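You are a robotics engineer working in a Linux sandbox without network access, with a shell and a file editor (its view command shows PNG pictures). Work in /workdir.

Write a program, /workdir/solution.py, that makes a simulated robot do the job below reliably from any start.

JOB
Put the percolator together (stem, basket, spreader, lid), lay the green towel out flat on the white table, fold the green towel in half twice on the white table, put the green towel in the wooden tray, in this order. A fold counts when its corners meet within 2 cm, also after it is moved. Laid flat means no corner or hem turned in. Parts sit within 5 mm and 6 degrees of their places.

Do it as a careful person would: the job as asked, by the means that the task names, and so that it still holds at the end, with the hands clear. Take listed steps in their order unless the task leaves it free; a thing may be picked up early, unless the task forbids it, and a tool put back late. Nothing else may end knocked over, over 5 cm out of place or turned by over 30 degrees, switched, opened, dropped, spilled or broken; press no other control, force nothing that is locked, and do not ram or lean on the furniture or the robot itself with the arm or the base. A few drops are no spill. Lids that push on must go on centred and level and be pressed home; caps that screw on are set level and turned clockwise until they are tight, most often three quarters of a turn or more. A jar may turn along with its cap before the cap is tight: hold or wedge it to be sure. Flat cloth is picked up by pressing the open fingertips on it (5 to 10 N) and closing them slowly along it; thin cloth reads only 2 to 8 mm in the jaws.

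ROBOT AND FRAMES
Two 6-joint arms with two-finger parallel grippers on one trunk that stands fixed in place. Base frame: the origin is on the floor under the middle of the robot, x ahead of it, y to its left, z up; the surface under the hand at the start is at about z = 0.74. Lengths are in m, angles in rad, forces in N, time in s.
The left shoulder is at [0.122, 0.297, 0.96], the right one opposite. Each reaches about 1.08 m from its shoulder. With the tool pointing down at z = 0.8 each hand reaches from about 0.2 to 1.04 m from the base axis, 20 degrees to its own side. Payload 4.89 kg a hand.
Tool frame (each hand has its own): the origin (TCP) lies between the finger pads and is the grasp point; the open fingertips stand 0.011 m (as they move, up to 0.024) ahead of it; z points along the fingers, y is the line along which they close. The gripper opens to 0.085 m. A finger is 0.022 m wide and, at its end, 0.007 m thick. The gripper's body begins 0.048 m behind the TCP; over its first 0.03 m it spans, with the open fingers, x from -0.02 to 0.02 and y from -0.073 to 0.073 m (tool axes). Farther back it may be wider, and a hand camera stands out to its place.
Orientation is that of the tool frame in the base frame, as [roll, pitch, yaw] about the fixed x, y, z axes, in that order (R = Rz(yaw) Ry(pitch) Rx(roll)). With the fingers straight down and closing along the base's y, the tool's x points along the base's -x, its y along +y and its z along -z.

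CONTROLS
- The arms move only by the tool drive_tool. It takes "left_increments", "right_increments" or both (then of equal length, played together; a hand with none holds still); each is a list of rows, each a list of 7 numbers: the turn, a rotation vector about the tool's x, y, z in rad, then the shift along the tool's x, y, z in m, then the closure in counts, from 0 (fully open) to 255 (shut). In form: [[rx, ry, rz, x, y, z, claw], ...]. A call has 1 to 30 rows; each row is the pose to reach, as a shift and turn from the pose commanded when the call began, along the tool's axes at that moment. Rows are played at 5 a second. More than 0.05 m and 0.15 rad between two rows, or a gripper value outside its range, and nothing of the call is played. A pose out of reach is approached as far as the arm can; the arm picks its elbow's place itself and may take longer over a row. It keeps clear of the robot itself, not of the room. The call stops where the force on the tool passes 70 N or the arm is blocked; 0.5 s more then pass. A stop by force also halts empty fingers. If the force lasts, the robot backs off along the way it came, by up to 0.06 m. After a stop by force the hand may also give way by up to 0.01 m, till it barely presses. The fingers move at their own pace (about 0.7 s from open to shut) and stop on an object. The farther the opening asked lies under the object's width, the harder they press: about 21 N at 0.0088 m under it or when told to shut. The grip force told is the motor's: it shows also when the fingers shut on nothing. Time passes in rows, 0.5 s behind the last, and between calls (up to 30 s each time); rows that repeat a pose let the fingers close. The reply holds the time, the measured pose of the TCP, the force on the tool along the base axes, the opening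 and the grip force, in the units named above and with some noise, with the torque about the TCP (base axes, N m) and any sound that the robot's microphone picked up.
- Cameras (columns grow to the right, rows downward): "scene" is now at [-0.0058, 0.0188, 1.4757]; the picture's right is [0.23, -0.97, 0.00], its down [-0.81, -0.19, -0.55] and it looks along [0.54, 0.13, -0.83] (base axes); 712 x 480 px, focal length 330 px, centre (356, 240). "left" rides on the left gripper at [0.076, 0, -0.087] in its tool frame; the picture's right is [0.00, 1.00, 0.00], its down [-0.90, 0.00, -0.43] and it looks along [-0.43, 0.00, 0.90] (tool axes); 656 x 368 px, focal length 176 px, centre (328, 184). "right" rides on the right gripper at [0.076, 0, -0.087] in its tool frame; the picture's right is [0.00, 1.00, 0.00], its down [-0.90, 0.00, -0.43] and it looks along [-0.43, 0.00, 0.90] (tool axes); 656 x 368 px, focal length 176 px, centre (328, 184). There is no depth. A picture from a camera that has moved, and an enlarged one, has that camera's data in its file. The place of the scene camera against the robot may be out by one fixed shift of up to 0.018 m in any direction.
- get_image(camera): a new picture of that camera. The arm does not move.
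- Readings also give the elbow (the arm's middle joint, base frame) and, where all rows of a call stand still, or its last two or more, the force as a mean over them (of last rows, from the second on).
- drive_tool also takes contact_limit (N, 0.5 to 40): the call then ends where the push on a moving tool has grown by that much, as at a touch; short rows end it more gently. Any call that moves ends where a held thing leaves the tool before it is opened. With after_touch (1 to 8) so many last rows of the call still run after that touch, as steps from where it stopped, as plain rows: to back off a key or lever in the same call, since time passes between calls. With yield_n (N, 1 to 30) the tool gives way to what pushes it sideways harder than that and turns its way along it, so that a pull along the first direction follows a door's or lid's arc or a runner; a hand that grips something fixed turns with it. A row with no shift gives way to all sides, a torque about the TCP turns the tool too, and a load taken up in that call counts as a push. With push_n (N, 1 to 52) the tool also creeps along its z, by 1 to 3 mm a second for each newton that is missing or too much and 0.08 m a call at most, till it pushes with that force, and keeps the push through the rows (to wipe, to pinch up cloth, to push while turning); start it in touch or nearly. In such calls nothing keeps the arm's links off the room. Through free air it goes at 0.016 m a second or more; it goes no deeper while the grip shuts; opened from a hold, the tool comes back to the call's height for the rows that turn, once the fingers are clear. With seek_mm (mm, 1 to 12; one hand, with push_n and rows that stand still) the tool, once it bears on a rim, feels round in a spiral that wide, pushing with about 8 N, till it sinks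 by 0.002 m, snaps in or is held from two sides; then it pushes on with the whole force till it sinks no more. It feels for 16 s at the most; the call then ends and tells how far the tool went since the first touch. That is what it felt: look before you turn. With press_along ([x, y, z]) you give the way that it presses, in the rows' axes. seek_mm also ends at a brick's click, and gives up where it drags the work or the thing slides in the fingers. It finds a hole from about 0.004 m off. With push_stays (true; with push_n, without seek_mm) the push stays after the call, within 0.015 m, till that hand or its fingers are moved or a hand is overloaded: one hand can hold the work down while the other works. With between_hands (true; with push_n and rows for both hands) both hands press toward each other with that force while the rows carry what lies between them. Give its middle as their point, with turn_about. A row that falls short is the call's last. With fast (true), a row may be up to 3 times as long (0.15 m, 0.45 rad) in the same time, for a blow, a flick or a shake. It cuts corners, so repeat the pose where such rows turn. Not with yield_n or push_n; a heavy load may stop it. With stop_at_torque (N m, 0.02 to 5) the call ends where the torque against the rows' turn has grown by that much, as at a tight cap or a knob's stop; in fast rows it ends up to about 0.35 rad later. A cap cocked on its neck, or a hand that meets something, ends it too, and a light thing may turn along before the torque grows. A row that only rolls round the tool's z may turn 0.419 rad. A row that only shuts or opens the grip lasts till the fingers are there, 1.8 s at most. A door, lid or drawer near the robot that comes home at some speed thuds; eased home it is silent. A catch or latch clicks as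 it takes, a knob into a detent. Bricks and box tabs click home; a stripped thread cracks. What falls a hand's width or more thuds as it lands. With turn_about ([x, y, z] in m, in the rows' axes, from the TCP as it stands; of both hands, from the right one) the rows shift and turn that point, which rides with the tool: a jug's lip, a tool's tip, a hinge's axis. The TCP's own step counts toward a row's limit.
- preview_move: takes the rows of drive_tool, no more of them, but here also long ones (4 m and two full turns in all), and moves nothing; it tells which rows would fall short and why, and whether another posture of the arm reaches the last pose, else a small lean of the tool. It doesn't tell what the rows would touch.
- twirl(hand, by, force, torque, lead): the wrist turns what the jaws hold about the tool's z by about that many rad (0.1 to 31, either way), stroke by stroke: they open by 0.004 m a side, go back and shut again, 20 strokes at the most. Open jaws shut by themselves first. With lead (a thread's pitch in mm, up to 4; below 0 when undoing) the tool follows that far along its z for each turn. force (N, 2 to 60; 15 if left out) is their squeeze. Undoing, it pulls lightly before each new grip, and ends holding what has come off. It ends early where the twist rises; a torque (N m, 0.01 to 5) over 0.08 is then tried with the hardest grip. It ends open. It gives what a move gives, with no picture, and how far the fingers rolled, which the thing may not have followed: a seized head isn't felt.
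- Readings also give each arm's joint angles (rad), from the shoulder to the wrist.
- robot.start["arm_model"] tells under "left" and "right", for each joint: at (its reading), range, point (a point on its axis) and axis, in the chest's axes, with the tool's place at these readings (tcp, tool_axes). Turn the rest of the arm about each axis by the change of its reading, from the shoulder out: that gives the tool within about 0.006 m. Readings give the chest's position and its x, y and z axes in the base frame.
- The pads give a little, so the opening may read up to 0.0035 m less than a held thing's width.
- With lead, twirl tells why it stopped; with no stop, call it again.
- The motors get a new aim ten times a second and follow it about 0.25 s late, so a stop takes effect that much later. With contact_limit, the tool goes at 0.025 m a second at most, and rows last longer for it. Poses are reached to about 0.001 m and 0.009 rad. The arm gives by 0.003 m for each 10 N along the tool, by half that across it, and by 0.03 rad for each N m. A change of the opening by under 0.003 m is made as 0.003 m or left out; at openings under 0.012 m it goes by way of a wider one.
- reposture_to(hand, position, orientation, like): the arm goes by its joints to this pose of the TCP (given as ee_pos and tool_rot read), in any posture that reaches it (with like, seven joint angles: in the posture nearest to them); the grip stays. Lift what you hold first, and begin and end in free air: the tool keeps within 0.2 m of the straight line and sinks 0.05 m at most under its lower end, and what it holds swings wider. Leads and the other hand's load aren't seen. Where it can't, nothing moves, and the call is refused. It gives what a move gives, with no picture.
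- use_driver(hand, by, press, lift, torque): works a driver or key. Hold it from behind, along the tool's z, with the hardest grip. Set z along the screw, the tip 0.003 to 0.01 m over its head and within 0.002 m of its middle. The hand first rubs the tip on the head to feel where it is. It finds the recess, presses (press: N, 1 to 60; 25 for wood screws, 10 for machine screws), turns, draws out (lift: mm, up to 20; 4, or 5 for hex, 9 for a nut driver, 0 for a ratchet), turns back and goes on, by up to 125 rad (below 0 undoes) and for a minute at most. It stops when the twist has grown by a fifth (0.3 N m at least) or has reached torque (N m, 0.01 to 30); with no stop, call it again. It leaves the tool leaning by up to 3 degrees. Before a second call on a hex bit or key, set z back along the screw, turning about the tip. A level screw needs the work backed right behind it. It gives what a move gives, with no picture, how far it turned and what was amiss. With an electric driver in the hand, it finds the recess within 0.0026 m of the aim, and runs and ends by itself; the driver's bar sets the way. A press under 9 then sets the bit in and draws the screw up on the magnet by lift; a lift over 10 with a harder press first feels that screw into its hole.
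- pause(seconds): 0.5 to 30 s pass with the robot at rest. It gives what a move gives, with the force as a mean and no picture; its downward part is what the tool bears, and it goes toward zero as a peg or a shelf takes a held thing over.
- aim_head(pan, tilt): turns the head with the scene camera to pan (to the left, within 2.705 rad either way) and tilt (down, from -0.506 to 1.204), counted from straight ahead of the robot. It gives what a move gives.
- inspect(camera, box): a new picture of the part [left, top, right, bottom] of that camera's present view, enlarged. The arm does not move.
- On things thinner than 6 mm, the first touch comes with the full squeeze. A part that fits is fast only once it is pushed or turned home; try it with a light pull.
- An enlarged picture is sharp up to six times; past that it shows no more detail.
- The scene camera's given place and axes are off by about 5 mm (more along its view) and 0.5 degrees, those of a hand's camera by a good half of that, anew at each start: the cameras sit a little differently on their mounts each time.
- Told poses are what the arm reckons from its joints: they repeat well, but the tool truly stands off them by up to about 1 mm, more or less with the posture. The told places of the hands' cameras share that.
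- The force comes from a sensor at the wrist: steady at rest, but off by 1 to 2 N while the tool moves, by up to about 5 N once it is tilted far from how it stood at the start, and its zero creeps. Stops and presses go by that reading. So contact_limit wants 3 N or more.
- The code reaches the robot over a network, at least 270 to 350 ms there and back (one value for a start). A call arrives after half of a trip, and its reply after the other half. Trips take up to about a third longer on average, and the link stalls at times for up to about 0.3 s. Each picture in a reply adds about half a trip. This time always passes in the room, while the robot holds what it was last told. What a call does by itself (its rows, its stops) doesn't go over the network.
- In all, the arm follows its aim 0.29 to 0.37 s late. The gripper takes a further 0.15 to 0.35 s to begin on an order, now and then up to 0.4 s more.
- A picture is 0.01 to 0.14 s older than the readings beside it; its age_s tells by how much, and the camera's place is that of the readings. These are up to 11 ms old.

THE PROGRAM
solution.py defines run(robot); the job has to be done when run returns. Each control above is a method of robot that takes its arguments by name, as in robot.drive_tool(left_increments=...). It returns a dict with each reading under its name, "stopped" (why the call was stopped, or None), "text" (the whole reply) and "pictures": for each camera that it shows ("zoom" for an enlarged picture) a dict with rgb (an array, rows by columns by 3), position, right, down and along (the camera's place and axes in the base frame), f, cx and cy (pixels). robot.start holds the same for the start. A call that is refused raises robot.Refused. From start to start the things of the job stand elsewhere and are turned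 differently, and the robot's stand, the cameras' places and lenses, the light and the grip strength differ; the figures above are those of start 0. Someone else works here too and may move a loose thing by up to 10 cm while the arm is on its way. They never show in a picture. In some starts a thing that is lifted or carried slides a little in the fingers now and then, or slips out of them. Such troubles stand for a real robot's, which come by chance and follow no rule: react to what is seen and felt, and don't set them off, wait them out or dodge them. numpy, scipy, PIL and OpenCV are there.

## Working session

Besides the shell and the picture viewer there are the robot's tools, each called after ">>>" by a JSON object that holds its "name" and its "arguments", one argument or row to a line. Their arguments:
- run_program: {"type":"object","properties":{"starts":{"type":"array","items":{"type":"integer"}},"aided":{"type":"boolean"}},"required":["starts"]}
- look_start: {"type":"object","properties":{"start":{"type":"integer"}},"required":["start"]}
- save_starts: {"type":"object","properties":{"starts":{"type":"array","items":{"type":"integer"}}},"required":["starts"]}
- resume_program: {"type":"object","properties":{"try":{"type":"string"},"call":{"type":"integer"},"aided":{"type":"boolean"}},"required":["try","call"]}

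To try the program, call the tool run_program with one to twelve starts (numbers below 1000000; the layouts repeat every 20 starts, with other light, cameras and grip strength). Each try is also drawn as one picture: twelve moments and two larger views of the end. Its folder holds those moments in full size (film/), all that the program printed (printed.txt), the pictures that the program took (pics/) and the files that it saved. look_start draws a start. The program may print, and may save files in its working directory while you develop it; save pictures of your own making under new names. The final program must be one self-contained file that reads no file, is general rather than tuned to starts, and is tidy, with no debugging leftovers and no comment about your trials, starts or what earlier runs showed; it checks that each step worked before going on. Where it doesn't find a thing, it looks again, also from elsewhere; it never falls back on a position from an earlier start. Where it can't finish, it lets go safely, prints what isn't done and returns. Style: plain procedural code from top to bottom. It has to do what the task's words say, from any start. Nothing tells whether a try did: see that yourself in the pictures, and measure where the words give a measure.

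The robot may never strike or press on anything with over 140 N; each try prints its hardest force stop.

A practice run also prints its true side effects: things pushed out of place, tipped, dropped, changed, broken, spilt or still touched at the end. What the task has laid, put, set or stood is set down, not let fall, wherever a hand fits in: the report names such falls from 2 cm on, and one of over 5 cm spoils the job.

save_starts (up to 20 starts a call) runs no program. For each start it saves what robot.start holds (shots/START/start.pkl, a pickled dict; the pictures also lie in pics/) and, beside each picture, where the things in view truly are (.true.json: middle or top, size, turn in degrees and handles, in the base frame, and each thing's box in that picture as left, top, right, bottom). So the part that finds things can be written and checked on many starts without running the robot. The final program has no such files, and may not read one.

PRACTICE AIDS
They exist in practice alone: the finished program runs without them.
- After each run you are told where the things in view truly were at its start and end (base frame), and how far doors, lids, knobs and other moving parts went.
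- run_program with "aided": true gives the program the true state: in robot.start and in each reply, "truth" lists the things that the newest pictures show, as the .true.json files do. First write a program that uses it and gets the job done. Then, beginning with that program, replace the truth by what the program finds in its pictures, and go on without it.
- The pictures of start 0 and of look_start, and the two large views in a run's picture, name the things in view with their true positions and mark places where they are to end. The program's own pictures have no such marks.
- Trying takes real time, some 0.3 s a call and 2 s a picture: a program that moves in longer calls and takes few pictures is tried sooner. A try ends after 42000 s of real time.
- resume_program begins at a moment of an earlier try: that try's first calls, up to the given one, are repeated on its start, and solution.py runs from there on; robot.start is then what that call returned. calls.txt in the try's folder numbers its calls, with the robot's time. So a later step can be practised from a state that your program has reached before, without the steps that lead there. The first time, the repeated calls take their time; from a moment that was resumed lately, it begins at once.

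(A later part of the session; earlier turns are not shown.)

View /workdir/tmp/a.png

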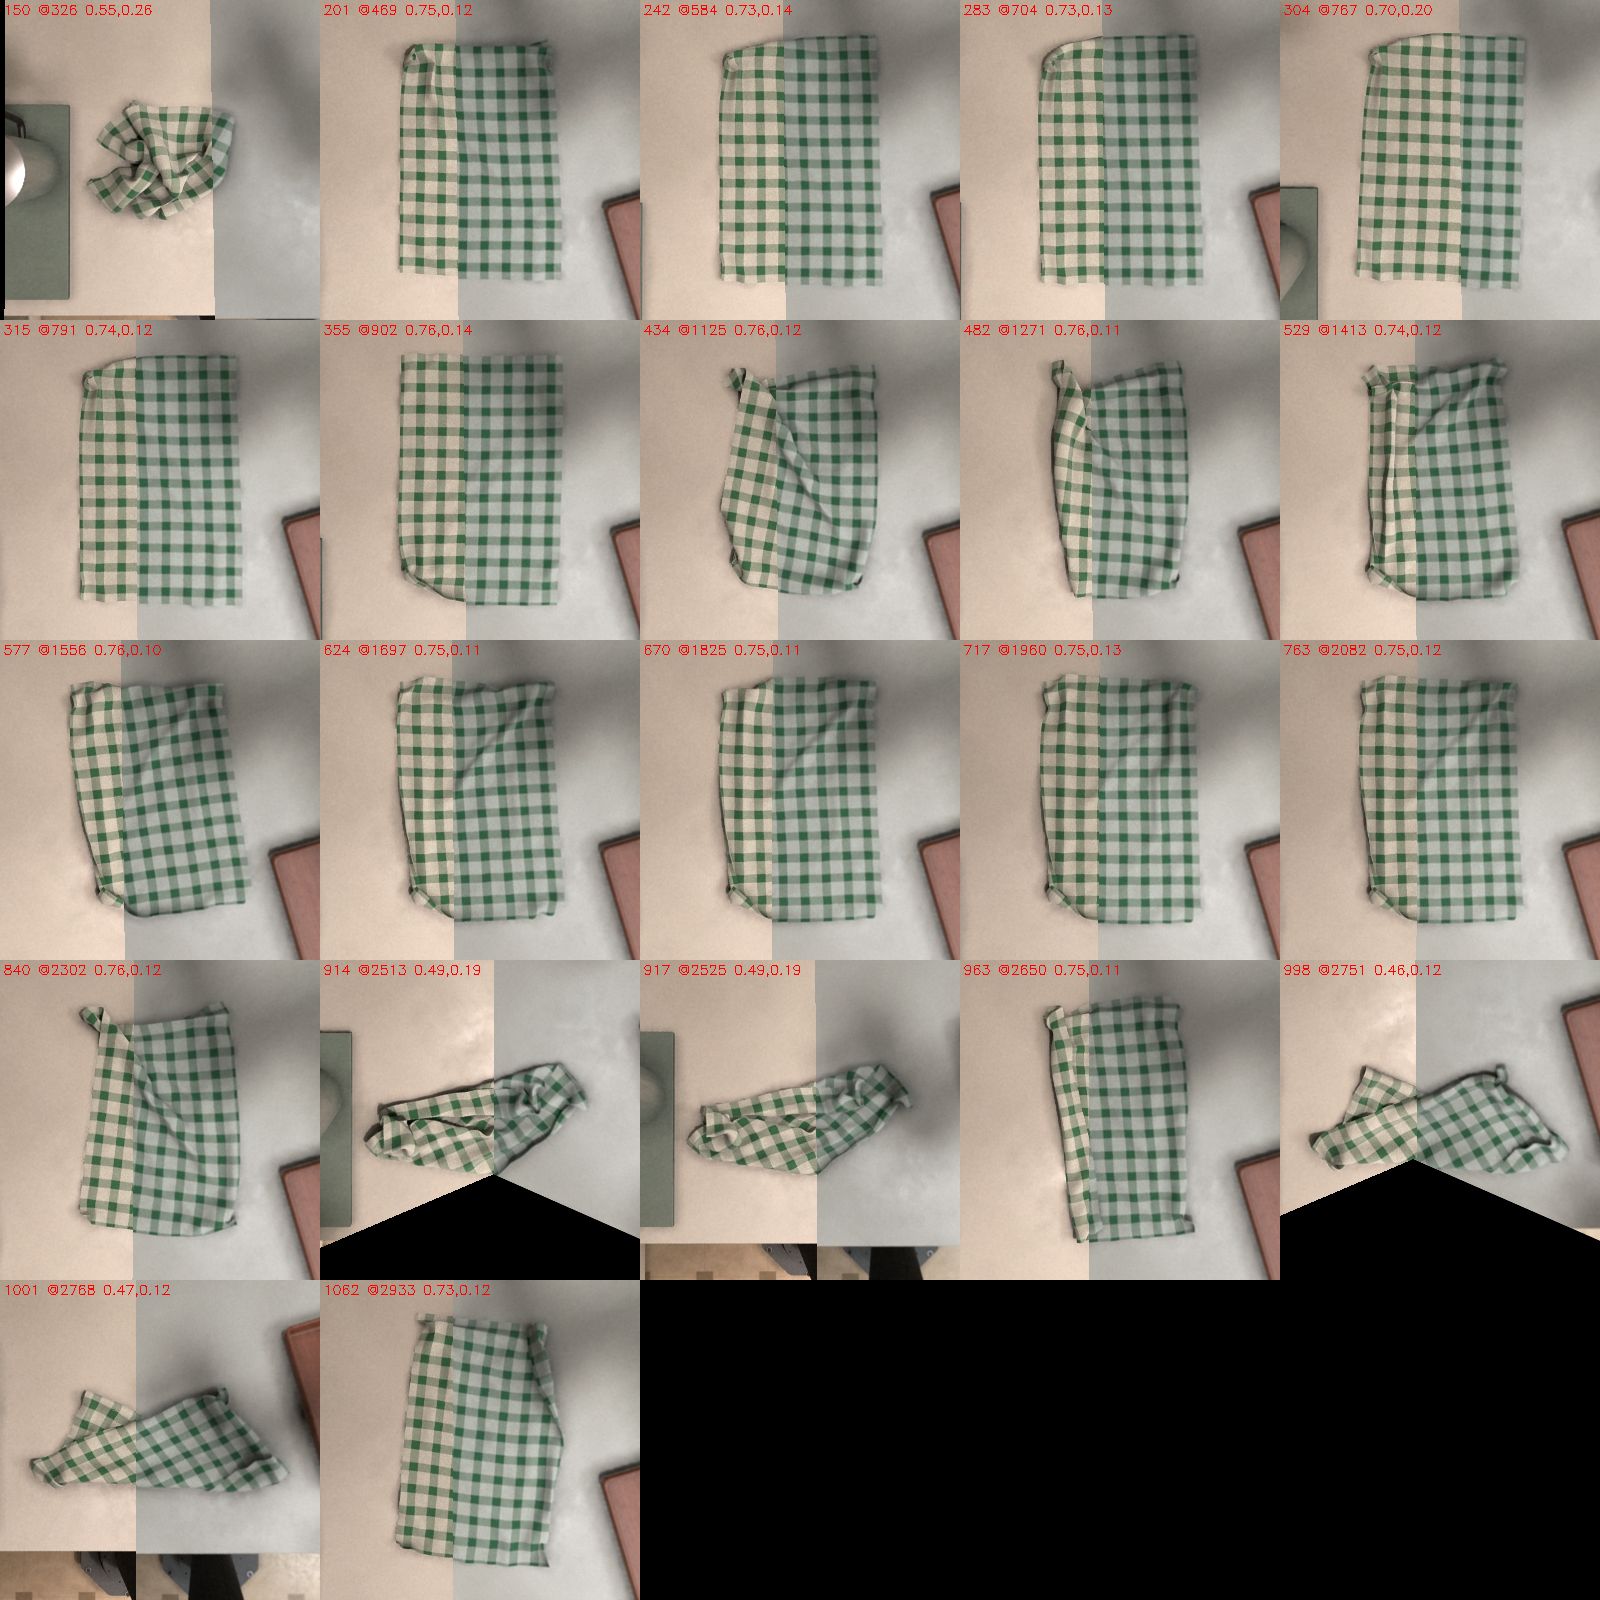

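```bash
cd /workdir && COLS=6 PX=280 python3 dev/replay.py 103_201 0.56 | cut -c1-150; cp tmp/a.png tmp/b.png; COLS=5 python3 dev/replay.py 103_211 0.5 | cut -c1-150; cp tmp/a.png tmp/c.png;  COLS=5 python3 dev/replay.py 103_216 0.5 | cut -c1-150
```

```text
LOOK 147 324.3 spread 0.29
  pack #0 [214. 230. 176. 184.] fill 0.993
LOOK 198 469.9 spread 0.65
  near hem 0.806 [ 0.5082 -0.0949] [0.5517 0.1859]
LOOK 269 668.3 spread 0.50
  pack #0 [292. 414. 183. 219.] fill 0.968
LOOK 272 679.2 spread 0.47
  pack #0 [273. 412. 197. 211.] fill 0.935
LOOK 321 813.0 spread 0.64
  near hem 0.595 [ 0.501  -0.1176] [0.5614 0.136 ]
LOOK 370 960.8 spread 0.67
  near hem 0.729 [ 0.56   -0.1059] [0.5036 0.1628]
LOOK 422 1106.3 spread 0.35
  pack #0 [161. 484. 234. 132.] fill 0.810
LOOK 425 1115.9 spread 0.33
  pack #0 [201. 481. 209. 120.] fill 0.819
LOOK 471 1261.8 spread 0.57
  near hem 0.659 [ 0.5526 -0.1766] [0.5703 0.104 ]
LOOK 518 1403.4 spread 0.53
LOOK 565 1533.5 spread 0.67
  near hem 0.799 [ 0.4905 -0.1212] [0.5663 0.1444]
LOOK 645 1769.3 spread 0.63
  near hem 0.485 [ 0.5144 -0.0578] [0.5099 0.1985]
LOOK 723 2003.8 spread 0.75
  near hem 0.920 [ 0.5405 -0.1256] [0.5117 0.1613]
LOOK 760 2126.9 spread 0.93
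  near hem 0.924 [ 0.4923 -0.1286] [0.5107 0.1624]
  sheet c0:505 z-740 b0.17 h0.09 s 8 | c0:952 z-740 b0.00 h0.20 s14 | c0:965 z-740 b0.84 h0.45 s12 | c0:535 z-740 b0.05 h0.15 s13 | None None
LOOK 777 2170.7 spread 0.92
  near hem 0.918 [ 0.493  -0.1284] [0.5097 0.1639]
  sheet c0:506 z-740 b0.17 h0.13 s 8 | c0:951 z-740 b0.00 h0.20 s15 | c0:966 z-740 b0.84 h0.43 s 9 | c0:534 z-740 b0.04 h0.15 s12 | None None
LOOK 814 2281.3 spread 0.93
  near hem 0.936 [ 0.5163 -0.1382] [0.5183 0.1505]
  sheet c0:535 z-740 b0.01 h0.04 s 8 | c0:976 z-740 b0.02 h0.15 s17 | c0:984 z-740 b0.07 h0.12 s 8 | c0:542 z-740 b0.73 h0.33 s16 | None None
LOOK 832 2319.1 spread 0.93
  near hem 0.930 [ 0.4804 -0.1105] [0.489  0.1811]
  sheet c0:493 z-740 b0.01 h0.04 s 7 | c0:940 z-740 b0.09 h0.10 s15 | c0:957 z-740 b0.06 h0.10 s 9 | c0:523 z-740 b0.51 h0.22 s14 | None None
LOOK 855 2382.9 spread 0.53
LOOK 862 2401.7 spread 0.47
  pack #0 [293. 291. 225. 225.] fill 0.985
LOOK 870 2421.7 spread 0.47
  pack #0 [294. 290. 230. 229.] fill 0.968
LOOK 880 2447.6 spread 0.47
  pack #0 [297. 300. 225. 221.] fill 0.967
LOOK 145 322.4 spread 0.29
  pack #0 [210. 231. 180. 188.] fill 0.990
LOOK 196 479.6 spread 0.79
  near hem 0.816 [ 0.4993 -0.1306] [0.5004 0.1554]
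LOOK 248 630.3 spread 0.86
  near hem 0.944 [ 0.5059 -0.1083] [0.515  0.1882]
LOOK 288 748.9 spread 0.95
  near hem 0.926 [ 0.5003 -0.1509] [0.4901 0.1472]
  sheet c0:520 z-740 b0.07 h0.10 s10 | c0:956 z-740 b0.06 h0.03 s 6 | c0:958 z-740 b0.01 h0.02 s 1 | c0:509 z-740 b0.04 h0.11 s 9 | None None
LOOK 305 803.0 spread 0.96
  near hem 0.926 [ 0.5005 -0.151 ] [0.4902 0.1473]
  sheet c0:520 z-740 b0.08 h0.11 s 8 | c0:959 z-740 b0.03 h0.02 s 4 | c0:962 z-740 b0.00 h0.02 s 0 | c0:509 z-740 b0.07 h0.13 s 8 | None None
LOOK 330 860.9 spread 0.52
  pack #0 [288. 290. 267. 252.] fill 0.957
LOOK 336 875.1 spread 0.48
  pack #0 [298. 298. 226. 226.] fill 0.983
LOOK 345 900.3 spread 0.48
  pack #0 [296. 300. 228. 224.] fill 0.986
LOOK 354 925.6 spread 0.48
  pack #0 [304. 298. 226. 225.] fill 0.987
LOOK 145 327.9 spread 0.27
  pack #0 [209. 224. 172. 180.] fill 0.984
LOOK 196 471.8 spread 0.84
  near hem 0.930 [ 0.5288 -0.0923] [0.5389 0.2013]
LOOK 236 586.5 spread 0.93
  near hem 0.939 [ 0.5194 -0.0699] [0.5264 0.224 ]
  sheet c0:523 z-740 b0.01 h0.04 s 8 | c0:971 z-740 b0.06 h0.08 s10 | c0:998 z-740 b0.02 h0.07 s16 | c0:574 z-740 b0.04 h0.06 s10 | None None
LOOK 254 642.0 spread 0.93
  near hem 0.946 [ 0.5214 -0.0705] [0.5245 0.2264]
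  sheet c0:524 z-740 b0.01 h0.07 s 7 | c0:973 z-740 b0.04 h0.07 s 9 | c0:999 z-740 b0.04 h0.08 s13 | c0:572 z-740 b0.08 h0.07 s 8 | None None
LOOK 279 701.6 spread 0.52
LOOK 286 723.0 spread 0.47
  pack #0 [291. 295. 224. 226.] fill 0.977
LOOK 294 745.0 spread 0.47
  pack #0 [289. 295. 224. 228.] fill 0.979
LOOK 304 773.1 spread 0.46
  pack #0 [290. 302. 222. 218.] fill 0.974
LOOK 330 837.7 spread 0.24
  pack #0 [219. 222. 159. 175.] fill 0.899Traceback (most recent call last):
  File "/workdir/dev/replay.py", line 21, in <module>
    print('LOOK', k, T[k], 'spread %.2f' % cloth['spread'])
                     ~^^^
KeyError: 906
Traceback (most recent call last):
  File "/workdir/dev/replay.py", line 21, in <module>
    print('LOOK', k, T[k], 'spread %.2f' % cloth['spread'])
                     ~^^^
KeyError: 380
Traceback (most recent call last):
  File "/workdir/dev/replay.py", line 21, in <module>
    print('LOOK', k, T[k], 'spread %.2f' % cloth['spread'])
                     ~^^^
KeyError: 338
```

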